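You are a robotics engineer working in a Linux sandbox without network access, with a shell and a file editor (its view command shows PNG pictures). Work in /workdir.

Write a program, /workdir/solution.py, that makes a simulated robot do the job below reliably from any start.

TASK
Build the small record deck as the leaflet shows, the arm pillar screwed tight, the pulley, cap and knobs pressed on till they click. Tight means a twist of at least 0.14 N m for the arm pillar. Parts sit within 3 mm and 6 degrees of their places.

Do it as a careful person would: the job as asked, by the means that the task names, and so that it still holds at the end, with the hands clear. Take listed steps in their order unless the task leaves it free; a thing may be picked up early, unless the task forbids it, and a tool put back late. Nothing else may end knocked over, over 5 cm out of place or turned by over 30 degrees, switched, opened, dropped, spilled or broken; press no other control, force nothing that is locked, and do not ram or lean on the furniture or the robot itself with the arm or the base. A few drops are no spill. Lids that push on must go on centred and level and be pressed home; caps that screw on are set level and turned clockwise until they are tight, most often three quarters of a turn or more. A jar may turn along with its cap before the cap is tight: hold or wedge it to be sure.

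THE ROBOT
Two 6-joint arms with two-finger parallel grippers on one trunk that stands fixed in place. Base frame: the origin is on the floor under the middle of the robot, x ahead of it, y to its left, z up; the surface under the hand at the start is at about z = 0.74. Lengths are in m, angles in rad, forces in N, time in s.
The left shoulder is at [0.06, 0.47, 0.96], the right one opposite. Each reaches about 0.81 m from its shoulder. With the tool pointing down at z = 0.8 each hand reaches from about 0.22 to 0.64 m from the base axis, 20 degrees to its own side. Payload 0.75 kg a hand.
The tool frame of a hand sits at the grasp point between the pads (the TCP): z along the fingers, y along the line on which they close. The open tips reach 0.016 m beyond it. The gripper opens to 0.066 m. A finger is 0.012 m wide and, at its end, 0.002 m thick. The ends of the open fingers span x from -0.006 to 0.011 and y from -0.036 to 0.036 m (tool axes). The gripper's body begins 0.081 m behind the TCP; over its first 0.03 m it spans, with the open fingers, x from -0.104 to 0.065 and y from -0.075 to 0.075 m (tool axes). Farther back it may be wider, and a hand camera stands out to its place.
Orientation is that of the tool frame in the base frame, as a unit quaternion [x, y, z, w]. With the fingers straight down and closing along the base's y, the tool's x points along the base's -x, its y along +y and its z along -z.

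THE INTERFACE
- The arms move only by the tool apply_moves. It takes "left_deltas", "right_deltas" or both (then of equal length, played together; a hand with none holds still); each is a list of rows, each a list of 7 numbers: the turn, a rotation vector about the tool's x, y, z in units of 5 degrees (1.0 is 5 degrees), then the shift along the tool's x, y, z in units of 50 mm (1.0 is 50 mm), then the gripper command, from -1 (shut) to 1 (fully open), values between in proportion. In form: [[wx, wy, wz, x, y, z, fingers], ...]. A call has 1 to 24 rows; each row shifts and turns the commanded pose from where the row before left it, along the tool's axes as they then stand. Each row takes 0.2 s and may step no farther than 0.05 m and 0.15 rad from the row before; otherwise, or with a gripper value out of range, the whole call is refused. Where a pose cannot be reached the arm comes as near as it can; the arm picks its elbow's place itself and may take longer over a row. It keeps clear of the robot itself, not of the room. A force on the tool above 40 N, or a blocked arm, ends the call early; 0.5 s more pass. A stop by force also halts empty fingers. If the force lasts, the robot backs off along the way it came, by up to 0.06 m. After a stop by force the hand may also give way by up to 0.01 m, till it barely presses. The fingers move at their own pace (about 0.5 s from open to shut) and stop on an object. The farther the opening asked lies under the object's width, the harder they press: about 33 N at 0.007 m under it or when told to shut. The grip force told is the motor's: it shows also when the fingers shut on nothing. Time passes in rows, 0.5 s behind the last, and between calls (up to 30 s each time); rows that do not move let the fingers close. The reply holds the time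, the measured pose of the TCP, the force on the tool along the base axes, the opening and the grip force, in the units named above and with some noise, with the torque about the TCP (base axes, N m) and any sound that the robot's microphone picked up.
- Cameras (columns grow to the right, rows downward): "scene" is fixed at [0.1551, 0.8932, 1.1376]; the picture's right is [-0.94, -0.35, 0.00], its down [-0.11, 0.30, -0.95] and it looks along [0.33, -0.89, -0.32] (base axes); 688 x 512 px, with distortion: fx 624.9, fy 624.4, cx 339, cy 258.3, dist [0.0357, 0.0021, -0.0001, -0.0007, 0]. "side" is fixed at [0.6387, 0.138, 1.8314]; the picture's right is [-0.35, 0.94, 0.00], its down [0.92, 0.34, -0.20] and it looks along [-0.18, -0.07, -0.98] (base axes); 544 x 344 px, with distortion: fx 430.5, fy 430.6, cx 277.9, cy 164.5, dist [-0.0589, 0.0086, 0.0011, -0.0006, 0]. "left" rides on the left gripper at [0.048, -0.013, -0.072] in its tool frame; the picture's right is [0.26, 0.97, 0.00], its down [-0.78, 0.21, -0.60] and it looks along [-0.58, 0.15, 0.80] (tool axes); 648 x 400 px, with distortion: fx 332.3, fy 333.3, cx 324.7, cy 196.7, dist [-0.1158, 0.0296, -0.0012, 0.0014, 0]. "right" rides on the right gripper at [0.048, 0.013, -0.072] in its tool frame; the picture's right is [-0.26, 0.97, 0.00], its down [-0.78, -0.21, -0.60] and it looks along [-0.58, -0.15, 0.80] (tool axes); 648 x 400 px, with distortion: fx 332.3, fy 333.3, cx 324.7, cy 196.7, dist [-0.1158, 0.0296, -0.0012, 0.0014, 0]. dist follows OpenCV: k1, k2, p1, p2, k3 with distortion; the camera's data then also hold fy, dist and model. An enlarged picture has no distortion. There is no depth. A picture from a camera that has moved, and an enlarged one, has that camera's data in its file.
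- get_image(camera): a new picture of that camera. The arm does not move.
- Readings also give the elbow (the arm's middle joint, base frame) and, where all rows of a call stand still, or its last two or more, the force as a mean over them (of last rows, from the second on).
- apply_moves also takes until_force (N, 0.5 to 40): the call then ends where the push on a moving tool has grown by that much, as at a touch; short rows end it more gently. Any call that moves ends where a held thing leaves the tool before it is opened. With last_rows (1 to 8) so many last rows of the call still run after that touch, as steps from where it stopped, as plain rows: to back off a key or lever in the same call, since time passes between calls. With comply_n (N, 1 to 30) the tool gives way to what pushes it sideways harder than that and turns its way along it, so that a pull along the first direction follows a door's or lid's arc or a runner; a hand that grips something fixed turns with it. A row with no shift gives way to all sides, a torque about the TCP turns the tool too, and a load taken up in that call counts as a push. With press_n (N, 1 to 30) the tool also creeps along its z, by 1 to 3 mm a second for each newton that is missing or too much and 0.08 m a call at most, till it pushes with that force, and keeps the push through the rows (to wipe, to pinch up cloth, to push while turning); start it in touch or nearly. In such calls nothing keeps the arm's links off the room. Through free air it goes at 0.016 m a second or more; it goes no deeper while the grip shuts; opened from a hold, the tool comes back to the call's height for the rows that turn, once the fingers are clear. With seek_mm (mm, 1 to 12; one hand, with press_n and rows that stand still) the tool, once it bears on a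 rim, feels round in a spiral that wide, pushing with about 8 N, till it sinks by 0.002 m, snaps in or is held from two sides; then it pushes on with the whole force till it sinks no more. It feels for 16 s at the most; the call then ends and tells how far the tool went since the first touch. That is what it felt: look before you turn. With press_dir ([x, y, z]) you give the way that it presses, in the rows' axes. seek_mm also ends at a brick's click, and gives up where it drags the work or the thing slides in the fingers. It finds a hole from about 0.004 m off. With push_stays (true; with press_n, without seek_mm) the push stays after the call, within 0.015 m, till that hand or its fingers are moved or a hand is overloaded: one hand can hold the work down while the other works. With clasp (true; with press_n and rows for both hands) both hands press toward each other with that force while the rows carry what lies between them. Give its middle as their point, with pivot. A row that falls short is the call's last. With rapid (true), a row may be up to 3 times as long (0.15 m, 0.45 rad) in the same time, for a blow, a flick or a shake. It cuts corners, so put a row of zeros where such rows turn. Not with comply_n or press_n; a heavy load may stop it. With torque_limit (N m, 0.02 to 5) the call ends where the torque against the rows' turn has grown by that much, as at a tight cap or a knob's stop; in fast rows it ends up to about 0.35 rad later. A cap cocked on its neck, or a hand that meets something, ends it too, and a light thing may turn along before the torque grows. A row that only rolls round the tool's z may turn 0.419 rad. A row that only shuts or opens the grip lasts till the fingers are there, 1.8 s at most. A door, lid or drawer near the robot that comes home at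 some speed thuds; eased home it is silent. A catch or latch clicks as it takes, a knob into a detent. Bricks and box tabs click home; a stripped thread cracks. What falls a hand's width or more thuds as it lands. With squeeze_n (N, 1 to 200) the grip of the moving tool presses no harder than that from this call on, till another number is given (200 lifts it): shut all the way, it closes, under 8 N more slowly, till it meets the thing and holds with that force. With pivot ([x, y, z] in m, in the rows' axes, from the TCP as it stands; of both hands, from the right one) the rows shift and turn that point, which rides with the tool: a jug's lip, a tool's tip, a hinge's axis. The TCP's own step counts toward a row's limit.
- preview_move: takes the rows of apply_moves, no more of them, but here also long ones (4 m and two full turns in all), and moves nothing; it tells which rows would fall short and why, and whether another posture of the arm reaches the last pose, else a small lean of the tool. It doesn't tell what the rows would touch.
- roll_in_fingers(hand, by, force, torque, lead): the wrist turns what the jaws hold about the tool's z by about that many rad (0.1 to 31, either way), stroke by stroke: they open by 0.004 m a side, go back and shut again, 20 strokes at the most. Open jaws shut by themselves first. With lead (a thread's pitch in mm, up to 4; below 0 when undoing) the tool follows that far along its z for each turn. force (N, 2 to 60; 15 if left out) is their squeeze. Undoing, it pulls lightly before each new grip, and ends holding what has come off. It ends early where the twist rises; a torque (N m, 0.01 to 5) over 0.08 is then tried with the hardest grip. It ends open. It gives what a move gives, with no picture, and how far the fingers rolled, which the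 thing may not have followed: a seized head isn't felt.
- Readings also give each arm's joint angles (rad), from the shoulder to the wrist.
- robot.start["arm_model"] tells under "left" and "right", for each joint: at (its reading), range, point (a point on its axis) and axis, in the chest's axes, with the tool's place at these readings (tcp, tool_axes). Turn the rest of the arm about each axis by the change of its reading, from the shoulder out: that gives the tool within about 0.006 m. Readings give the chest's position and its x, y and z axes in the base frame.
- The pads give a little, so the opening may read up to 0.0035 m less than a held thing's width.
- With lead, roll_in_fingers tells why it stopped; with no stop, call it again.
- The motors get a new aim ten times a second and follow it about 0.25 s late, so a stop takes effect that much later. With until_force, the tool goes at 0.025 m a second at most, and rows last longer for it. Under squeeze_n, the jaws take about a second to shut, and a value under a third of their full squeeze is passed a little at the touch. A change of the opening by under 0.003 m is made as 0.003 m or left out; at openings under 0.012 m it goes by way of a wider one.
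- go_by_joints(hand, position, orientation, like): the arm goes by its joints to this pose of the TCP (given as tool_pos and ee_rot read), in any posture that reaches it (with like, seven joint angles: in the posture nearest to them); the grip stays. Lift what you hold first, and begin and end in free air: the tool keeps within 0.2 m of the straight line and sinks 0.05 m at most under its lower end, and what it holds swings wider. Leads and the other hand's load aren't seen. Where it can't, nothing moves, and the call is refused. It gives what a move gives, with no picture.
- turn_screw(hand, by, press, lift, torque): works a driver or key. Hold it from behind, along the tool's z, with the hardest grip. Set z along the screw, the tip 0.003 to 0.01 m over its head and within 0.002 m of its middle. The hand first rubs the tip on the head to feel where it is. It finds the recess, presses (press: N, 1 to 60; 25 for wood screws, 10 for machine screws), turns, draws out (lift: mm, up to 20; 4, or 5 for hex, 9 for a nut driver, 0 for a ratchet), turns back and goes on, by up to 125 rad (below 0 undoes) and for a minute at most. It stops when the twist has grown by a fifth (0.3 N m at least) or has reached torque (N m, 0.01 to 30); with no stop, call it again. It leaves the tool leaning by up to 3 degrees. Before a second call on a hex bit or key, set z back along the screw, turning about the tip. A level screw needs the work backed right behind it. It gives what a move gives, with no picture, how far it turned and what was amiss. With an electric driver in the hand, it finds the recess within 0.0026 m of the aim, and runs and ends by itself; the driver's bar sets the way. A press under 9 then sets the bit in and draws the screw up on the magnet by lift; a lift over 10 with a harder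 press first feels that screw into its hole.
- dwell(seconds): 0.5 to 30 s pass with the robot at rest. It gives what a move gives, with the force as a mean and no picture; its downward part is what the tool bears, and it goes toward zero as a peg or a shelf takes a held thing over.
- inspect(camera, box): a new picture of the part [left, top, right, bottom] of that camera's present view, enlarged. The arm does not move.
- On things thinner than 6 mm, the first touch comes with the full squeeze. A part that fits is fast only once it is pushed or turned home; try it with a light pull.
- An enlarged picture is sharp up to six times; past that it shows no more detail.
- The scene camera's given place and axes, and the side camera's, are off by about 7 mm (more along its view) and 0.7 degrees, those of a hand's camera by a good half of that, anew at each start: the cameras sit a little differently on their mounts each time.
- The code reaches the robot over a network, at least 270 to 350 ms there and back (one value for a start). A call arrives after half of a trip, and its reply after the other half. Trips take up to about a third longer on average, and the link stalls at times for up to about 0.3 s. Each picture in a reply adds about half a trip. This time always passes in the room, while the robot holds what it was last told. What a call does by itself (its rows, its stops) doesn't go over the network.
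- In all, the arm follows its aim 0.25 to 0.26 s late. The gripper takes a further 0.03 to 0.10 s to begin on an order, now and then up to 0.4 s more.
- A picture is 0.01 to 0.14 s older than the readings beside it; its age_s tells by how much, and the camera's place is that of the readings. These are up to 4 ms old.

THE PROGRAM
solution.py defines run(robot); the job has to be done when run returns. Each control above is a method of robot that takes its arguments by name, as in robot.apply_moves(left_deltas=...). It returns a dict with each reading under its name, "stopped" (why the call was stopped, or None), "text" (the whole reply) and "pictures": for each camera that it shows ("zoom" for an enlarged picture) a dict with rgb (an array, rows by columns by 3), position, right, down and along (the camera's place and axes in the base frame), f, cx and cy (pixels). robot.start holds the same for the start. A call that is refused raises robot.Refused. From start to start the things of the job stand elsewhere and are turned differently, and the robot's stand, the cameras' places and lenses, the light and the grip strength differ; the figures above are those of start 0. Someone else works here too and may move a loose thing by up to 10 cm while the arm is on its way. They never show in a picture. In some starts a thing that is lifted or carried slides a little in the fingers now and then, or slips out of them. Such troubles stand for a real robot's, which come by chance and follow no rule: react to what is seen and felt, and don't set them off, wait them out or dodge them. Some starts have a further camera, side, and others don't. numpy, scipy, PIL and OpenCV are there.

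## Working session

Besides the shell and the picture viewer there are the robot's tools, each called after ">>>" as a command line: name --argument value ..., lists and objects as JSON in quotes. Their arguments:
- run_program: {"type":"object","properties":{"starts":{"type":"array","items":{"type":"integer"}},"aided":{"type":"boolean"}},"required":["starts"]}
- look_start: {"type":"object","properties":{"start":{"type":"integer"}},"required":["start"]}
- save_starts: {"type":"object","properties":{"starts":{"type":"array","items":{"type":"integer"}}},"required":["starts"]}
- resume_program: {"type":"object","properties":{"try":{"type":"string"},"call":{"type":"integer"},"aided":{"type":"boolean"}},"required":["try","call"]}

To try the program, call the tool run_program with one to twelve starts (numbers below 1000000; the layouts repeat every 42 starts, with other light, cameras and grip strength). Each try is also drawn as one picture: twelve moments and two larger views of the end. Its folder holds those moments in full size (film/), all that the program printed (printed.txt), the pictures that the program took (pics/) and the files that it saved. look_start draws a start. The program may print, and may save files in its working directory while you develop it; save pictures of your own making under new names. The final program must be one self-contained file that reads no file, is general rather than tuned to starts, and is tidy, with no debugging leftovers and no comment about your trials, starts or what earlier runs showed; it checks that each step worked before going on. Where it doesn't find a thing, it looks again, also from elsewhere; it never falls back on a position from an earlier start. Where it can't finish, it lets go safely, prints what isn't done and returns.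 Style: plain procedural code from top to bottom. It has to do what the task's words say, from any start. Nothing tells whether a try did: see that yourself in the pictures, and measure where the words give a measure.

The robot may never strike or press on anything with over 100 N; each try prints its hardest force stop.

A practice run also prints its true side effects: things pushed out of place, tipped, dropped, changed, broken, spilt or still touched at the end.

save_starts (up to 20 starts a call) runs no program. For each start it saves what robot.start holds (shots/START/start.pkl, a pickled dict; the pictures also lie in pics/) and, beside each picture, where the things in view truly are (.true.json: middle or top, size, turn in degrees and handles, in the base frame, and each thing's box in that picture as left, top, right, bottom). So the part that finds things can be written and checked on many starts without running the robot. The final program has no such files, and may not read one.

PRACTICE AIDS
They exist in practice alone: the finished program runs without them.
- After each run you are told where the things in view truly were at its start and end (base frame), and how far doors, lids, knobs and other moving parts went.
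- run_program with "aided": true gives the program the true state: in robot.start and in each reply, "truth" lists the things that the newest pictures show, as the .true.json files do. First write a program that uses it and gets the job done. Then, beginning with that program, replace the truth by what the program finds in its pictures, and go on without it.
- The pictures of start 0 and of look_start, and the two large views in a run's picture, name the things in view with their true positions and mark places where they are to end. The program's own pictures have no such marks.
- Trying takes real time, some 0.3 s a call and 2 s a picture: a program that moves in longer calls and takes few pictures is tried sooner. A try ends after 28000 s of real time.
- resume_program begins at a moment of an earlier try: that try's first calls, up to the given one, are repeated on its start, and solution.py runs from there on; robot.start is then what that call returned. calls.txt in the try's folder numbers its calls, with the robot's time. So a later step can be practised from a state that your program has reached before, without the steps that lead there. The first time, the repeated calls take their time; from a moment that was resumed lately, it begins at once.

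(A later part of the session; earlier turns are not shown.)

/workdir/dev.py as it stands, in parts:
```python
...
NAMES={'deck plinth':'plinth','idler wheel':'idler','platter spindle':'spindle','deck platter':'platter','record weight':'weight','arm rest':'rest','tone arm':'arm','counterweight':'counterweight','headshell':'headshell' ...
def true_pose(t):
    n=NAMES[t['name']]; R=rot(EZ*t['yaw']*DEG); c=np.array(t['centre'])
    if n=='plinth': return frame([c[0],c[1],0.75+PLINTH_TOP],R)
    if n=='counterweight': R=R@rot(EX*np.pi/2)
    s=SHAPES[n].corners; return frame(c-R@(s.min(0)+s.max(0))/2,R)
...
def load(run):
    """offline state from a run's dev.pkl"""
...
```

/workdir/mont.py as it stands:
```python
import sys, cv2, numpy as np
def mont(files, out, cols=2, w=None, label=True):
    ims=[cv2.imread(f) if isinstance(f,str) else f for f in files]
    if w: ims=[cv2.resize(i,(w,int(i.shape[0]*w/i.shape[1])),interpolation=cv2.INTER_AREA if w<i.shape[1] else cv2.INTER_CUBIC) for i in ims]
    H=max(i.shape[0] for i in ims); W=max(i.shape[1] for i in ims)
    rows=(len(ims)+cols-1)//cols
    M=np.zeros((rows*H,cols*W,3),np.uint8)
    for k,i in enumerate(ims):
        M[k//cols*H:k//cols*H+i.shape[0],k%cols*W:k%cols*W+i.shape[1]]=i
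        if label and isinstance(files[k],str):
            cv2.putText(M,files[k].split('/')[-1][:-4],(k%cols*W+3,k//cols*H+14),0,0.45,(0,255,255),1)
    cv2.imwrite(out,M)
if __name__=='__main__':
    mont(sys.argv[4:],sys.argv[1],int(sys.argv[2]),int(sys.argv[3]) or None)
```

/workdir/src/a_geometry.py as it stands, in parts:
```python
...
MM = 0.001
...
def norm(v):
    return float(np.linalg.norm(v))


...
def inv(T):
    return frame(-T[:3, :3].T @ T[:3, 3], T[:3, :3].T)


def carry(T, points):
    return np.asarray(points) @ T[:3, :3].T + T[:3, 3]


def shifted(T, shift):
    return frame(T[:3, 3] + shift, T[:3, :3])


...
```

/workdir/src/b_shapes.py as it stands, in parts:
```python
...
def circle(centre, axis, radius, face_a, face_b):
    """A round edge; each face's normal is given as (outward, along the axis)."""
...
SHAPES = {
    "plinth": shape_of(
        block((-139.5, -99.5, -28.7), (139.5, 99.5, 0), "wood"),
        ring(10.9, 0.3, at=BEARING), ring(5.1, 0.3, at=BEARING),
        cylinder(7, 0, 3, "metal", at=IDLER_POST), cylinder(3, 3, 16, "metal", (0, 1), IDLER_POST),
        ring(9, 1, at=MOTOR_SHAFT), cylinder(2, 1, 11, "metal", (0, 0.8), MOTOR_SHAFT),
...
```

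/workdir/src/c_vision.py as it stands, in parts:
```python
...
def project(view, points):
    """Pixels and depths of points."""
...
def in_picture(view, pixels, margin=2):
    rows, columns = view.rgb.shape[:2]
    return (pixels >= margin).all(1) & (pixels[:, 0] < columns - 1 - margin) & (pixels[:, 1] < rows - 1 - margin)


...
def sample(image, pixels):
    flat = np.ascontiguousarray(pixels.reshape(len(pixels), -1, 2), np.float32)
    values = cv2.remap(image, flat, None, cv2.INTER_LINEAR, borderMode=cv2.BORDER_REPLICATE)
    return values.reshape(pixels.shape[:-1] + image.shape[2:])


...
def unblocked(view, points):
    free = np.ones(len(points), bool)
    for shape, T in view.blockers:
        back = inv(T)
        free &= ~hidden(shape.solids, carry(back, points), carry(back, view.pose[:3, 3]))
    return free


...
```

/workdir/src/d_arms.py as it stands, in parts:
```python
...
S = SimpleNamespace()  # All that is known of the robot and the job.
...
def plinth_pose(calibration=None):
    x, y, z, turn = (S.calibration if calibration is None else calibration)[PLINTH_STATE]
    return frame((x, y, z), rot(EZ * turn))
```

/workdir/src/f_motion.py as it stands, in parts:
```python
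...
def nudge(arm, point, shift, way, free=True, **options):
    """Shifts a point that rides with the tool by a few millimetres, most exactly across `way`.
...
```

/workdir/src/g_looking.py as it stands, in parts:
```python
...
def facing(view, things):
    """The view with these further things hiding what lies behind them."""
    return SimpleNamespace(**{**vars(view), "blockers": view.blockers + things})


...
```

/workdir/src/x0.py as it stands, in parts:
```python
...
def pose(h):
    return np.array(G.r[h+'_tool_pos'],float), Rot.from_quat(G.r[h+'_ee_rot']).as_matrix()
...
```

>>> run_program --starts '[2,3,5,6,7,9,10,11,13,14,15,16]' --aided true

```text
start 2: the program ran to its end; ended at 153 s after 64 calls; force stops 0; side effects: none; picture: runs/012_start2/film.png
truly, at the start (base frame, m): deck plinth middle [0.394, -0.169, 0.776], turned -89.0 degrees; idler wheel middle [0.298, 0.26, 0.753], turned -125.0 degrees; platter spindle middle [0.416, 0.086, 0.785], turned 61.0 degrees; deck platter middle [0.449, 0.242, 0.767], turned -102.0 degrees; record weight middle [0.581, -0.352, 0.758], turned -27.0 degrees; arm rest middle [0.38, -0.475, 0.776], turned -90.0 degrees; tone arm middle [0.463, -0.335, 0.77], turned -90.0 degrees; counterweight middle [0.5, -0.478, 0.762], turned 101.0 degrees; headshell middle [0.441, -0.375, 0.76], turned -21.0 degrees; motor pulley middle [0.294, 0.024, 0.757], turned -70.0 degrees; arm pillar middle [0.431, -0.48, 0.763], turned 81.0 degrees; pivot cap middle [0.481, -0.404, 0.757], turned 40.0 degrees; deck knob middle [0.596, -0.455, 0.752], turned 70.0 degrees; deck knob middle [0.324, -0.465, 0.758], turned -76.0 degrees; record deck parts board middle [0.425, -0.14, 0.756], turned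 -90.0 degrees; record deck leaflet middle [0.764, -0.088, 0.873], turned -88.0 degrees
truly, at the end (base frame, m): deck plinth middle [0.394, -0.169, 0.776], turned -89.0 degrees; idler wheel middle [0.298, 0.26, 0.753], turned -125.0 degrees; platter spindle middle [0.416, 0.086, 0.785], turned 61.0 degrees; deck platter middle [0.449, 0.242, 0.767], turned -102.0 degrees; record weight middle [0.581, -0.352, 0.758], turned -27.0 degrees; arm rest middle [0.38, -0.475, 0.776], turned -90.0 degrees; tone arm middle [0.463, -0.335, 0.77], turned -90.0 degrees; counterweight middle [0.5, -0.478, 0.762], turned 101.0 degrees; headshell middle [0.441, -0.375, 0.76], turned -21.0 degrees; motor pulley middle [0.294, 0.024, 0.757], turned -70.0 degrees; arm pillar middle [0.431, -0.48, 0.763], turned 81.0 degrees; pivot cap middle [0.481, -0.404, 0.757], turned 40.0 degrees; deck knob middle [0.596, -0.455, 0.752], turned 70.0 degrees; deck knob middle [0.324, -0.465, 0.758], turned -76.0 degrees; record deck parts board middle [0.425, -0.14, 0.756], turned -90.0 degrees; record deck leaflet middle [0.764, -0.088, 0.873], turned -88.0 degrees
6.488466716793068 25 30

start 3: the program ran to its end; ended at 153 s after 63 calls; force stops 0; side effects: none; picture: runs/012_start3/film.png
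truly, at the start (base frame, m): deck plinth middle [0.465, -0.04, 0.776], turned -90.0 degrees; idler wheel middle [0.306, 0.299, 0.753], turned -133.0 degrees; platter spindle middle [0.375, 0.27, 0.785], turned -135.0 degrees; deck platter middle [0.559, 0.233, 0.767], turned 164.0 degrees; record weight middle [0.631, -0.363, 0.758], turned 39.0 degrees; arm rest middle [0.43, -0.375, 0.776], turned -90.0 degrees; tone arm middle [0.513, -0.235, 0.77], turned -90.0 degrees; counterweight middle [0.566, -0.341, 0.762], turned 17.0 degrees; headshell middle [0.4, -0.265, 0.76], turned 126.0 degrees; motor pulley middle [0.305, 0.019, 0.747], turned 91.0 degrees; arm pillar middle [0.332, -0.368, 0.763], turned 5.0 degrees; pivot cap middle [0.417, -0.334, 0.757], turned 158.0 degrees; deck knob middle [0.59, -0.075, 0.758], turned -91.0 degrees; deck knob middle [0.551, -0.383, 0.758], turned -116.0 degrees; record deck parts board middle [0.475, -0.04, 0.756], turned -90.0 degrees
truly, at the end (base frame, m): deck plinth middle [0.465, -0.04, 0.776], turned -90.0 degrees; idler wheel middle [0.306, 0.299, 0.753], turned -133.0 degrees; platter spindle middle [0.375, 0.27, 0.785], turned -135.0 degrees; deck platter middle [0.559, 0.233, 0.767], turned 164.0 degrees; record weight middle [0.631, -0.363, 0.758], turned 39.0 degrees; arm rest middle [0.43, -0.375, 0.776], turned -90.0 degrees; tone arm middle [0.513, -0.235, 0.77], turned -90.0 degrees; counterweight middle [0.566, -0.341, 0.762], turned 17.0 degrees; headshell middle [0.4, -0.265, 0.76], turned 126.0 degrees; motor pulley middle [0.305, 0.019, 0.747], turned 91.0 degrees; arm pillar middle [0.332, -0.368, 0.763], turned 5.0 degrees; pivot cap middle [0.417, -0.334, 0.757], turned 158.0 degrees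; deck knob middle [0.59, -0.075, 0.758], turned -91.0 degrees; deck knob middle [0.551, -0.383, 0.758], turned -116.0 degrees; record deck parts board middle [0.475, -0.04, 0.756], turned -90.0 degrees; record deck leaflet middle [0.783, -0.008, 0.873], turned -91.0 degrees
4.140276980812292 24 30

start 5: the program ran to its end; ended at 154 s after 63 calls; force stops 0; side effects: none; picture: runs/012_start5/film.png
truly, at the start (base frame, m): deck plinth middle [0.465, -0.04, 0.776], turned -90.0 degrees; idler wheel middle [0.375, 0.249, 0.756], turned -88.0 degrees; platter spindle middle [0.326, 0.288, 0.785], turned 83.0 degrees; deck platter middle [0.515, 0.257, 0.767], turned -94.0 degrees; record weight middle [0.632, -0.34, 0.758], turned -83.0 degrees; arm rest middle [0.43, -0.375, 0.776], turned -90.0 degrees; tone arm middle [0.513, -0.235, 0.77], turned -90.0 degrees; counterweight middle [0.515, -0.357, 0.762], turned -117.0 degrees; headshell middle [0.379, -0.366, 0.76], turned -149.0 degrees; motor pulley middle [0.612, -0.085, 0.757], turned 35.0 degrees; arm pillar middle [0.573, -0.357, 0.763], turned -104.0 degrees; pivot cap middle [0.568, -0.285, 0.757], turned -176.0 degrees; deck knob middle [0.304, 0.042, 0.753], turned 102.0 degrees; deck knob middle [0.366, -0.261, 0.758], turned 120.0 degrees; record deck parts board middle [0.475, -0.04, 0.756], turned -90.0 degrees
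truly, at the end (base frame, m): deck plinth middle [0.465, -0.04, 0.776], turned -90.0 degrees; idler wheel middle [0.375, 0.249, 0.756], turned -88.0 degrees; platter spindle middle [0.326, 0.288, 0.785], turned 83.0 degrees; deck platter middle [0.515, 0.257, 0.767], turned -94.0 degrees; record weight middle [0.632, -0.34, 0.758], turned -83.0 degrees; arm rest middle [0.43, -0.375, 0.776], turned -90.0 degrees; tone arm middle [0.513, -0.235, 0.77], turned -90.0 degrees; counterweight middle [0.515, -0.357, 0.762], turned -117.0 degrees; headshell middle [0.379, -0.366, 0.76], turned -149.0 degrees; motor pulley middle [0.612, -0.085, 0.757], turned 35.0 degrees; arm pillar middle [0.573, -0.357, 0.763], turned -104.0 degrees; pivot cap middle [0.568, -0.285, 0.757], turned -176.0 degrees; deck knob middle [0.304, 0.042, 0.753], turned 102.0 degrees; deck knob middle [0.366, -0.261, 0.758], turned 120.0 degrees; record deck parts board middle [0.475, -0.04, 0.756], turned -90.0 degrees; record deck leaflet middle [0.81, 0.04, 0.873], turned -89.0 degrees
7.19653142723322 24 30

start 6: the program ran to its end; ended at 155 s after 64 calls; force stops 0; side effects: none; picture: runs/012_start6/film.png
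truly, at the start (base frame, m): deck plinth middle [0.515, -0.09, 0.776], turned -90.0 degrees; idler wheel middle [0.372, 0.2, 0.756], turned 108.0 degrees; platter spindle middle [0.376, 0.321, 0.775], turned -150.0 degrees; deck platter middle [0.622, 0.186, 0.767], turned -92.0 degrees; record weight middle [0.68, -0.395, 0.758], turned 78.0 degrees; arm rest middle [0.48, -0.425, 0.776], turned -90.0 degrees; tone arm middle [0.563, -0.285, 0.77], turned -90.0 degrees; counterweight middle [0.378, -0.427, 0.762], turned -86.0 degrees; headshell middle [0.512, -0.347, 0.76], turned -145.0 degrees; motor pulley middle [0.419, 0.096, 0.757], turned -173.0 degrees; arm pillar middle [0.429, -0.344, 0.763], turned 37.0 degrees; pivot cap middle [0.607, -0.407, 0.757], turned -90.0 degrees; deck knob middle [0.354, -0.337, 0.753], turned -38.0 degrees; deck knob middle [0.421, -0.416, 0.758], turned -36.0 degrees; record deck parts board middle [0.525, -0.09, 0.756], turned -90.0 degrees
truly, at the end (base frame, m): deck plinth middle [0.515, -0.09, 0.776], turned -90.0 degrees; idler wheel middle [0.372, 0.2, 0.756], turned 108.0 degrees; platter spindle middle [0.376, 0.321, 0.775], turned -150.0 degrees; deck platter middle [0.622, 0.186, 0.767], turned -92.0 degrees; record weight middle [0.68, -0.395, 0.758], turned 78.0 degrees; arm rest middle [0.48, -0.425, 0.776], turned -90.0 degrees; tone arm middle [0.563, -0.285, 0.77], turned -90.0 degrees; counterweight middle [0.378, -0.427, 0.762], turned -86.0 degrees; headshell middle [0.512, -0.347, 0.76], turned -145.0 degrees; motor pulley middle [0.419, 0.096, 0.757], turned -173.0 degrees; arm pillar middle [0.429, -0.344, 0.763], turned 37.0 degrees; pivot cap middle [0.607, -0.407, 0.757], turned -90.0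 degrees; deck knob middle [0.354, -0.337, 0.753], turned -38.0 degrees; deck knob middle [0.421, -0.416, 0.758], turned -36.0 degrees; record deck parts board middle [0.525, -0.09, 0.756], turned -90.0 degrees; record deck leaflet middle [0.868, -0.118, 0.873], turned -85.0 degrees
23.147222717665542 23 30

start 7: the program ran to its end; ended at 155 s after 63 calls; force stops 0; side effects: none; picture: runs/012_start7/film.png
truly, at the start (base frame, m): deck plinth middle [0.489, -0.043, 0.776], turned -4.0 degrees; idler wheel middle [0.36, 0.228, 0.756], turned -90.0 degrees; platter spindle middle [0.338, 0.341, 0.785], turned 33.0 degrees; deck platter middle [0.519, 0.257, 0.767], turned 151.0 degrees; record weight middle [0.534, -0.371, 0.758], turned 170.0 degrees; arm rest middle [0.422, -0.367, 0.776], turned -90.0 degrees; tone arm middle [0.506, -0.228, 0.77], turned -90.0 degrees; counterweight middle [0.381, -0.368, 0.762], turned 47.0 degrees; headshell middle [0.526, -0.316, 0.76], turned -3.0 degrees; motor pulley middle [0.327, 0.122, 0.757], turned 173.0 degrees; arm pillar middle [0.46, -0.305, 0.763], turned 171.0 degrees; pivot cap middle [0.582, -0.28, 0.757], turned 77.0 degrees; deck knob middle [0.298, -0.384, 0.751], turned -76.0 degrees; deck knob middle [0.589, -0.319, 0.758], turned 112.0 degrees; record deck parts board middle [0.469, -0.033, 0.756], turned -90.0 degrees
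truly, at the end (base frame, m): deck plinth middle [0.489, -0.043, 0.776], turned -4.0 degrees; idler wheel middle [0.36, 0.228, 0.756], turned -90.0 degrees; platter spindle middle [0.338, 0.341, 0.785], turned 33.0 degrees; deck platter middle [0.519, 0.257, 0.767], turned 151.0 degrees; record weight middle [0.534, -0.371, 0.758], turned 170.0 degrees; arm rest middle [0.422, -0.367, 0.776], turned -90.0 degrees; tone arm middle [0.506, -0.228, 0.77], turned -90.0 degrees; counterweight middle [0.381, -0.368, 0.762], turned 47.0 degrees; headshell middle [0.526, -0.316, 0.76], turned -3.0 degrees; motor pulley middle [0.327, 0.122, 0.757], turned 173.0 degrees; arm pillar middle [0.46, -0.305, 0.763], turned 171.0 degrees; pivot cap middle [0.582, -0.28, 0.757], turned 77.0 degrees; deck knob middle [0.298, -0.384, 0.751], turned -76.0 degrees; deck knob middle [0.589, -0.319, 0.758], turned 112.0 degrees; record deck parts board middle [0.469, -0.033, 0.756], turned -90.0 degrees; record deck leaflet middle [0.788, -0.14, 0.873], turned -82.0 degrees
4.662825916124225 23 30

start 9: the program ran to its end; ended at 155 s after 64 calls; force stops 0; side effects: none; picture: runs/012_start9/film.png
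truly, at the start (base frame, m): deck plinth middle [0.415, -0.09, 0.776], turned -90.0 degrees; idler wheel middle [0.288, 0.299, 0.756], turned -20.0 degrees; platter spindle middle [0.348, 0.296, 0.785], turned -155.0 degrees; deck platter middle [0.511, 0.235, 0.767], turned 1.0 degrees; record weight middle [0.58, -0.434, 0.758], turned -112.0 degrees; arm rest middle [0.38, -0.425, 0.776], turned -90.0 degrees; tone arm middle [0.463, -0.285, 0.77], turned -90.0 degrees; counterweight middle [0.319, -0.318, 0.762], turned 64.0 degrees; headshell middle [0.28, -0.434, 0.76], turned -163.0 degrees; motor pulley middle [0.528, 0.088, 0.757], turned -16.0 degrees; arm pillar middle [0.527, -0.422, 0.763], turned -84.0 degrees; pivot cap middle [0.412, -0.367, 0.757], turned -2.0 degrees; deck knob middle [0.605, -0.087, 0.751], turned -64.0 degrees; deck knob middle [0.567, -0.338, 0.758], turned -24.0 degrees; record deck parts board middle [0.425, -0.09, 0.756], turned -90.0 degrees
truly, at the end (base frame, m): deck plinth middle [0.415, -0.09, 0.776], turned -90.0 degrees; idler wheel middle [0.288, 0.299, 0.756], turned -20.0 degrees; platter spindle middle [0.348, 0.296, 0.785], turned -155.0 degrees; deck platter middle [0.511, 0.235, 0.767], turned 1.0 degrees; record weight middle [0.58, -0.434, 0.758], turned -112.0 degrees; arm rest middle [0.38, -0.425, 0.776], turned -90.0 degrees; tone arm middle [0.463, -0.285, 0.77], turned -90.0 degrees; counterweight middle [0.319, -0.318, 0.762], turned 64.0 degrees; headshell middle [0.28, -0.434, 0.76], turned -163.0 degrees; motor pulley middle [0.528, 0.088, 0.757], turned -16.0 degrees; arm pillar middle [0.527, -0.422, 0.763], turned -84.0 degrees; pivot cap middle [0.412, -0.367, 0.757], turned -2.0 degrees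; deck knob middle [0.605, -0.087, 0.751], turned -64.0 degrees; deck knob middle [0.567, -0.338, 0.758], turned -24.0 degrees; record deck parts board middle [0.425, -0.09, 0.756], turned -90.0 degrees; record deck leaflet middle [0.754, -0.016, 0.873], turned -96.0 degrees
8.528165189306428 24 30

start 10: the program ran to its end; ended at 155 s after 63 calls; force stops 0; side effects: none; picture: runs/012_start10/film.png
truly, at the start (base frame, m): deck plinth middle [0.491, -0.019, 0.776], turned 2.0 degrees; idler wheel middle [0.415, 0.366, 0.751], turned -137.0 degrees; platter spindle middle [0.328, 0.243, 0.785], turned 61.0 degrees; deck platter middle [0.582, 0.3, 0.766], turned 67.0 degrees; record weight middle [0.57, -0.375, 0.758], turned -90.0 degrees; arm rest middle [0.43, -0.375, 0.776], turned -90.0 degrees; tone arm middle [0.513, -0.235, 0.77], turned -90.0 degrees; counterweight middle [0.519, -0.347, 0.762], turned 126.0 degrees; headshell middle [0.458, -0.362, 0.76], turned -177.0 degrees; motor pulley middle [0.307, 0.023, 0.747], turned 90.0 degrees; arm pillar middle [0.388, -0.364, 0.763], turned 61.0 degrees; pivot cap middle [0.617, -0.331, 0.757], turned -80.0 degrees; deck knob middle [0.297, -0.339, 0.751], turned 83.0 degrees; deck knob middle [0.36, -0.257, 0.758], turned 150.0 degrees; record deck parts board middle [0.475, -0.04, 0.756], turned -90.0 degrees
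truly, at the end (base frame, m): deck plinth middle [0.491, -0.019, 0.776], turned 2.0 degrees; idler wheel middle [0.415, 0.366, 0.751], turned -137.0 degrees; platter spindle middle [0.328, 0.243, 0.785], turned 61.0 degrees; deck platter middle [0.582, 0.3, 0.766], turned 67.0 degrees; record weight middle [0.57, -0.375, 0.758], turned -90.0 degrees; arm rest middle [0.43, -0.375, 0.776], turned -90.0 degrees; tone arm middle [0.513, -0.235, 0.77], turned -90.0 degrees; counterweight middle [0.519, -0.347, 0.762], turned 126.0 degrees; headshell middle [0.458, -0.362, 0.76], turned -177.0 degrees; motor pulley middle [0.307, 0.023, 0.747], turned 90.0 degrees; arm pillar middle [0.388, -0.364, 0.763], turned 61.0 degrees; pivot cap middle [0.617, -0.331, 0.757], turned -80.0 degrees; deck knob middle [0.297, -0.339, 0.751], turned 83.0 degrees; deck knob middle [0.36, -0.257, 0.758], turned 150.0 degrees; record deck parts board middle [0.475, -0.04, 0.756], turned -90.0 degrees; record deck leaflet middle [0.786, -0.118, 0.873], turned -98.0 degrees
4.56028863304959 23 30

start 11: the program ran to its end; ended at 166 s after 65 calls; force stops 0; side effects: none; picture: runs/012_start11/film.png
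truly, at the start (base frame, m): deck plinth middle [0.561, -0.019, 0.776], turned -173.0 degrees; idler wheel middle [0.36, 0.252, 0.754], turned -116.0 degrees; platter spindle middle [0.368, 0.338, 0.785], turned -60.0 degrees; deck platter middle [0.577, 0.343, 0.767], turned 157.0 degrees; record weight middle [0.482, -0.247, 0.758], turned -60.0 degrees; arm rest middle [0.48, -0.325, 0.776], turned -90.0 degrees; tone arm middle [0.563, -0.185, 0.77], turned -90.0 degrees; counterweight middle [0.433, -0.2, 0.762], turned -88.0 degrees; headshell middle [0.554, -0.3, 0.76], turned -42.0 degrees; motor pulley middle [0.576, 0.165, 0.757], turned 4.0 degrees; arm pillar middle [0.668, -0.259, 0.763], turned 53.0 degrees; pivot cap middle [0.386, -0.292, 0.757], turned 26.0 degrees; deck knob middle [0.673, -0.37, 0.758], turned -14.0 degrees; deck knob middle [0.635, -0.331, 0.758], turned 76.0 degrees; record deck parts board middle [0.525, 0.01, 0.756], turned -90.0 degrees
truly, at the end (base frame, m): deck plinth middle [0.561, -0.019, 0.776], turned -173.0 degrees; idler wheel middle [0.36, 0.252, 0.754], turned -116.0 degrees; platter spindle middle [0.368, 0.338, 0.785], turned -60.0 degrees; deck platter middle [0.577, 0.343, 0.767], turned 157.0 degrees; record weight middle [0.482, -0.247, 0.758], turned -60.0 degrees; arm rest middle [0.48, -0.325, 0.776], turned -90.0 degrees; tone arm middle [0.563, -0.185, 0.77], turned -90.0 degrees; counterweight middle [0.433, -0.2, 0.762], turned -88.0 degrees; headshell middle [0.554, -0.3, 0.76], turned -42.0 degrees; motor pulley middle [0.576, 0.165, 0.757], turned 4.0 degrees; arm pillar middle [0.668, -0.259, 0.763], turned 53.0 degrees; pivot cap middle [0.386, -0.292, 0.757], turned 26.0 degrees; deck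 knob middle [0.673, -0.37, 0.758], turned -14.0 degrees; deck knob middle [0.635, -0.331, 0.758], turned 76.0 degrees; record deck parts board middle [0.525, 0.01, 0.756], turned -90.0 degrees; record deck leaflet middle [0.86, 0.063, 0.873], turned -96.0 degrees
17.77716984170728 23 30

start 13: the program ran to its end; ended at 154 s after 63 calls; force stops 0; side effects: none; picture: runs/012_start13/film.png
truly, at the start (base frame, m): deck plinth middle [0.515, -0.049, 0.776], turned 2.0 degrees; idler wheel middle [0.307, 0.314, 0.753], turned -82.0 degrees; platter spindle middle [0.308, 0.369, 0.775], turned 90.0 degrees; deck platter middle [0.525, 0.331, 0.767], turned -16.0 degrees; record weight middle [0.57, -0.375, 0.758], turned -90.0 degrees; arm rest middle [0.43, -0.375, 0.776], turned -90.0 degrees; tone arm middle [0.513, -0.235, 0.77], turned -90.0 degrees; counterweight middle [0.427, -0.272, 0.762], turned -26.0 degrees; headshell middle [0.631, -0.364, 0.76], turned -13.0 degrees; motor pulley middle [0.54, 0.174, 0.757], turned -179.0 degrees; arm pillar middle [0.466, -0.39, 0.763], turned -76.0 degrees; pivot cap middle [0.499, -0.275, 0.757], turned 172.0 degrees; deck knob middle [0.321, 0.075, 0.758], turned 77.0 degrees; deck knob middle [0.355, -0.35, 0.758], turned 175.0 degrees; record deck parts board middle [0.475, -0.04, 0.756], turned -90.0 degrees
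truly, at the end (base frame, m): deck plinth middle [0.515, -0.049, 0.776], turned 2.0 degrees; idler wheel middle [0.307, 0.314, 0.753], turned -82.0 degrees; platter spindle middle [0.308, 0.369, 0.775], turned 90.0 degrees; deck platter middle [0.525, 0.331, 0.767], turned -16.0 degrees; record weight middle [0.57, -0.375, 0.758], turned -90.0 degrees; arm rest middle [0.43, -0.375, 0.776], turned -90.0 degrees; tone arm middle [0.513, -0.235, 0.77], turned -90.0 degrees; counterweight middle [0.427, -0.272, 0.762], turned -26.0 degrees; headshell middle [0.631, -0.364, 0.76], turned -13.0 degrees; motor pulley middle [0.54, 0.174, 0.757], turned -179.0 degrees; arm pillar middle [0.466, -0.39, 0.763], turned -76.0 degrees; pivot cap middle [0.499, -0.275, 0.757], turned 172.0 degrees; deck knob middle [0.321, 0.075, 0.758], turned 77.0 degrees; deck knob middle [0.355, -0.35, 0.758], turned 175.0 degrees; record deck parts board middle [0.475, -0.04, 0.756], turned -90.0 degrees; record deck leaflet middle [0.802, -0.067, 0.873], turned -97.0 degrees
26.444127993493858 23 30

start 14: the program ran to its end; ended at 158 s after 63 calls; force stops 0; side effects: none; picture: runs/012_start14/film.png
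truly, at the start (base frame, m): deck plinth middle [0.515, 0.01, 0.776], turned -90.0 degrees; idler wheel middle [0.408, 0.29, 0.756], turned -94.0 degrees; platter spindle middle [0.405, 0.431, 0.775], turned -26.0 degrees; deck platter middle [0.584, 0.308, 0.767], turned -166.0 degrees; record weight middle [0.632, -0.311, 0.758], turned 25.0 degrees; arm rest middle [0.48, -0.325, 0.776], turned -90.0 degrees; tone arm middle [0.563, -0.185, 0.77], turned -90.0 degrees; counterweight middle [0.442, -0.334, 0.762], turned 123.0 degrees; headshell middle [0.377, -0.31, 0.76], turned -73.0 degrees; motor pulley middle [0.357, -0.056, 0.747], turned -75.0 degrees; arm pillar middle [0.419, -0.202, 0.763], turned -112.0 degrees; pivot cap middle [0.369, -0.255, 0.757], turned 167.0 degrees; deck knob middle [0.486, -0.371, 0.758], turned -163.0 degrees; deck knob middle [0.491, -0.291, 0.758], turned -92.0 degrees; record deck parts board middle [0.525, 0.01, 0.756], turned -90.0 degrees
truly, at the end (base frame, m): deck plinth middle [0.515, 0.01, 0.776], turned -90.0 degrees; idler wheel middle [0.408, 0.29, 0.756], turned -94.0 degrees; platter spindle middle [0.405, 0.431, 0.775], turned -26.0 degrees; deck platter middle [0.584, 0.308, 0.767], turned -166.0 degrees; record weight middle [0.632, -0.311, 0.758], turned 25.0 degrees; arm rest middle [0.48, -0.325, 0.776], turned -90.0 degrees; tone arm middle [0.563, -0.185, 0.77], turned -90.0 degrees; counterweight middle [0.442, -0.334, 0.762], turned 123.0 degrees; headshell middle [0.377, -0.31, 0.76], turned -73.0 degrees; motor pulley middle [0.357, -0.056, 0.747], turned -75.0 degrees; arm pillar middle [0.419, -0.202, 0.763], turned -112.0 degrees; pivot cap middle [0.369, -0.255, 0.757], turned 167.0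 degrees; deck knob middle [0.486, -0.371, 0.758], turned -163.0 degrees; deck knob middle [0.491, -0.291, 0.758], turned -92.0 degrees; record deck parts board middle [0.525, 0.01, 0.756], turned -90.0 degrees; record deck leaflet middle [0.836, 0.1, 0.873], turned -92.0 degrees
4.8797157148516535 24 30

start 15: the program ran to its end; ended at 151 s after 63 calls; force stops 0; side effects: none; picture: runs/012_start15/film.png
truly, at the start (base frame, m): deck plinth middle [0.465, -0.04, 0.776], turned -90.0 degrees; idler wheel middle [0.536, 0.383, 0.746], turned -60.0 degrees; platter spindle middle [0.307, 0.296, 0.775], turned -128.0 degrees; deck platter middle [0.515, 0.225, 0.767], turned -90.0 degrees; record weight middle [0.634, -0.347, 0.758], turned 1.0 degrees; arm rest middle [0.43, -0.375, 0.776], turned -90.0 degrees; tone arm middle [0.513, -0.235, 0.77], turned -90.0 degrees; counterweight middle [0.435, -0.288, 0.762], turned 51.0 degrees; headshell middle [0.624, -0.253, 0.76], turned 53.0 degrees; motor pulley middle [0.306, -0.197, 0.747], turned -88.0 degrees; arm pillar middle [0.39, -0.372, 0.763], turned 178.0 degrees; pivot cap middle [0.383, -0.313, 0.757], turned -155.0 degrees; deck knob middle [0.304, -0.034, 0.752], turned 33.0 degrees; deck knob middle [0.338, -0.32, 0.758], turned 127.0 degrees; record deck parts board middle [0.475, -0.04, 0.756], turned -90.0 degrees
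truly, at the end (base frame, m): deck plinth middle [0.465, -0.04, 0.776], turned -90.0 degrees; idler wheel middle [0.536, 0.383, 0.746], turned -60.0 degrees; platter spindle middle [0.307, 0.296, 0.775], turned -128.0 degrees; deck platter middle [0.515, 0.225, 0.767], turned -90.0 degrees; record weight middle [0.634, -0.347, 0.758], turned 1.0 degrees; arm rest middle [0.43, -0.375, 0.776], turned -90.0 degrees; tone arm middle [0.513, -0.235, 0.77], turned -90.0 degrees; counterweight middle [0.435, -0.288, 0.762], turned 51.0 degrees; headshell middle [0.624, -0.253, 0.76], turned 53.0 degrees; motor pulley middle [0.306, -0.197, 0.747], turned -88.0 degrees; arm pillar middle [0.39, -0.372, 0.763], turned 178.0 degrees; pivot cap middle [0.383, -0.313, 0.757], turned -155.0 degrees; deck knob middle [0.304, -0.034, 0.752], turned 33.0 degrees; deck knob middle [0.338, -0.32, 0.758], turned 127.0 degrees; record deck parts board middle [0.475, -0.04, 0.756], turned -90.0 degrees; record deck leaflet middle [0.782, -0.086, 0.873], turned -90.0 degrees
5.54284503096057 24 30

start 16: the program ran to its end; ended at 152 s after 63 calls; force stops 0; side effects: none; picture: runs/012_start16/film.png
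truly, at the start (base frame, m): deck plinth middle [0.465, 0.06, 0.776], turned -90.0 degrees; idler wheel middle [0.311, 0.44, 0.755], turned 164.0 degrees; platter spindle middle [0.397, 0.436, 0.785], turned -9.0 degrees; deck platter middle [0.515, 0.325, 0.767], turned -90.0 degrees; record weight middle [0.57, -0.275, 0.758], turned -90.0 degrees; arm rest middle [0.43, -0.275, 0.776], turned -90.0 degrees; tone arm middle [0.513, -0.135, 0.77], turned -90.0 degrees; counterweight middle [0.464, -0.276, 0.762], turned -48.0 degrees; headshell middle [0.409, -0.205, 0.76], turned 64.0 degrees; motor pulley middle [0.615, 0.192, 0.757], turned 21.0 degrees; arm pillar middle [0.626, -0.251, 0.763], turned -52.0 degrees; pivot cap middle [0.504, -0.274, 0.757], turned 60.0 degrees; deck knob middle [0.376, -0.292, 0.758], turned -90.0 degrees; deck knob middle [0.327, -0.254, 0.758], turned 91.0 degrees; record deck parts board middle [0.475, 0.06, 0.756], turned -90.0 degrees; record deck leaflet middle [0.777, 0.159, 0.873], turned -96.0 degrees
truly, at the end (base frame, m): deck plinth middle [0.465, 0.06, 0.776], turned -90.0 degrees; idler wheel middle [0.311, 0.44, 0.755], turned 164.0 degrees; platter spindle middle [0.397, 0.436, 0.785], turned -9.0 degrees; deck platter middle [0.515, 0.325, 0.767], turned -90.0 degrees; record weight middle [0.57, -0.275, 0.758], turned -90.0 degrees; arm rest middle [0.43, -0.275, 0.776], turned -90.0 degrees; tone arm middle [0.513, -0.135, 0.77], turned -90.0 degrees; counterweight middle [0.464, -0.276, 0.762], turned -48.0 degrees; headshell middle [0.409, -0.205, 0.76], turned 64.0 degrees; motor pulley middle [0.615, 0.192, 0.757], turned 21.0 degrees; arm pillar middle [0.626, -0.251, 0.763], turned -52.0 degrees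; pivot cap middle [0.504, -0.274, 0.757], turned 60.0 degrees; deck knob middle [0.376, -0.292, 0.758], turned -90.0 degrees; deck knob middle [0.327, -0.254, 0.758], turned 91.0 degrees; record deck parts board middle [0.475, 0.06, 0.756], turned -90.0 degrees; record deck leaflet middle [0.777, 0.159, 0.873], turned -96.0 degrees
6.05236211100691 24 30
```

```bash
cd /workdir
cat >> dev.py <<'E'
SURVEYS=(2,3,5,6,7,9,10,11,13,14,15,16)
def survey_run(st,run='012'):
    d,views=load(f'{run}_start{st}/'); S.board=d['board']
    th={}
    for f in glob.glob(f'/workdir/shots/{st%42}/pics/*.true.json'):
        for t in json.load(open(f))['things']: th[(t['name'],tuple(t['centre']))]=t
    th=list(th.values()); B=[t for t in th if 'board' in t['name']][0]; P=[t for t in th if t['name']=='deck plinth'][0]
    off=np.r_[(plinth_pose()[:3,3]-P['centre'])[:2],S.board[2,3]-0.75]
    S.random=np.random.default_rng(0)
    truth=[dict(t,name=NAMES[t['name']],centre=np.array(t['centre'])+off,T=shifted(true_pose(t),off)) for t in th if t['name'] in NAMES and t['name']!='deck plinth']
    return views,truth,(S.board[:3,3]-off-B['centre'])[:2]*1000,off*1000
E
cat > exp/d1.py <<'E'
from dev import *
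ims=[]
for st in SURVEYS:
    views,truth,e,off=survey_run(st)
    xs,ys=np.meshgrid(np.arange(-470,470,2),np.arange(-230,230,2)); pts=carry(S.board,np.c_[xs.ravel(),ys.ravel(),0*xs.ravel()+6]*MM)
    tot=np.zeros(xs.shape); cnt=np.zeros(xs.shape); t0=time.time()
    for v in views:
        px,depth=project(v,pts); ok=in_picture(v,px)&(np.linalg.norm(pts-v.pose[:3,3],axis=1)<0.42)&(depth>.02)
        ok[ok]=unblocked(facing(v,[(SimpleNamespace(solids=SHAPES['plinth'].solids[:1]),plinth_pose())]),pts[ok]); ok=cv2.erode(ok.reshape(xs.shape).astype(np.uint8),np.ones((3,3)))>0
        im=sample(v.rgb,px.reshape(xs.shape+(2,))); bg=cv2.medianBlur(im,31).astype(np.float32)
        odd=np.linalg.norm(np.log((im+20.)/(bg+20)),axis=2); tot+=ok*np.minimum(odd/0.5,1); cnt+=ok
    m=tot/(cnt+0.3); print(st,e,off,round(time.time()-t0,1),[int(cnt[int((p[1]+230)/2),int((p[0]+470)/2)]) for p in [carry(inv(S.board),t['centre'])*1000 for t in truth]])
    im=cv2.cvtColor((m*255).astype(np.uint8),cv2.COLOR_GRAY2BGR); im[cnt<2,0]=160
    for t in truth:
        p=carry(inv(S.board),t['centre'])*1000; cv2.circle(im,(int((p[0]+470)/2),int((p[1]+230)/2)),1,(0,0,255),-1)
    ims.append(im[::-1])
mont(ims,'tmp/a.png',3,640)
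E
./py exp/d1.py
```

```text
Traceback (most recent call last):
  File "/workdir/exp/d1.py", line 4, in <module>
    views,truth,e,off=survey_run(st)
                      ~~~~~~~~~~^^^^
  File "/workdir/dev.py", line 44, in survey_run
    d,views=load(f'{run}_start{st}/'); S.board=d['board']
            ~~~~^^^^^^^^^^^^^^^^^^^^^
  File "/workdir/dev.py", line 30, in load
    d=pickle.load(open(glob.glob(f'/workdir/runs/{run}*/dev.pkl')[0],'rb'))
                       ~~~~~~~~~~~~~~~~~~~~~~~~~~~~~~~~~~~~~~~~~~^^^
IndexError: list index out of range
```

View /workdir/tmp/a.png

```text
The path /workdir/tmp/a.png does not exist. Please provide a valid path.
```

```bash
cd /workdir && sed -i "s#glob.glob(f'/workdir/runs/{run}\*/dev.pkl')\[0\]#f'/workdir/runs/{run}/dev.pkl'#; s#load(f'{run}_start{st}/')#load(f'{run}_start{st}')#" dev.py && ./py exp/d1.py
```

```text
2 [1.289 0.375] [5.92  6.378 1.495] 0.8 [1, 4, 4, 6, 4, 9, 4, 8, 6, 3, 5, 3, 2]
3 [1.593 1.428] [ 5.428 -3.401  1.307] 0.8 [1, 4, 5, 3, 4, 9, 5, 4, 5, 1, 4, 3, 5]
5 [1.521 1.517] [-1.178  2.823  2.831] 0.8 [4, 1, 6, 2, 3, 9, 3, 1, 14, 2, 6, 7, 4]
6 [2.491 0.437] [-4.589 -1.371  2.455] 0.8 [0, 1, 5, 3, 4, 9, 1, 5, 7, 4, 4, 1, 2]
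7 [1.376 0.69 ] [ 2.541  0.423 -0.514] 0.8 [4, 2, 6, 4, 5, 10, 1, 5, 4, 5, 9, 2, 4]
9 [ 1.882 -0.122] [0.943 2.367 3.173] 0.8 [1, 3, 5, 2, 4, 10, 4, 2, 6, 2, 5, 9, 6]
10 [-0.615 -0.451] [3.696 4.175 0.123] 0.8 [3, 1, 5, 3, 3, 7, 3, 4, 5, 1, 1, 1, 3]
11 [0.906 0.392] [4.156 4.177 0.291] 0.8 [4, 1, 6, 6, 4, 10, 5, 4, 9, 4, 2, 3, 3]
13 [0.867 0.259] [ 2.038 -1.926  0.382] 0.9 [1, 1, 6, 2, 4, 8, 5, 2, 7, 4, 5, 5, 1]
14 [1.885 1.009] [ 4.085 -7.356  2.817] 0.8 [1, 2, 5, 4, 4, 10, 1, 2, 5, 6, 2, 2, 5]
15 [ 0.404 -0.322] [ 1.743 -1.663  2.55 ] 0.8 [3, 1, 5, 2, 4, 9, 6, 8, 5, 1, 3, 6, 2]
16 [ 2.3   -0.003] [-4.234  0.82   0.335] 0.8 [2, 4, 6, 4, 3, 9, 2, 4, 6, 3, 3, 2, 2]
```

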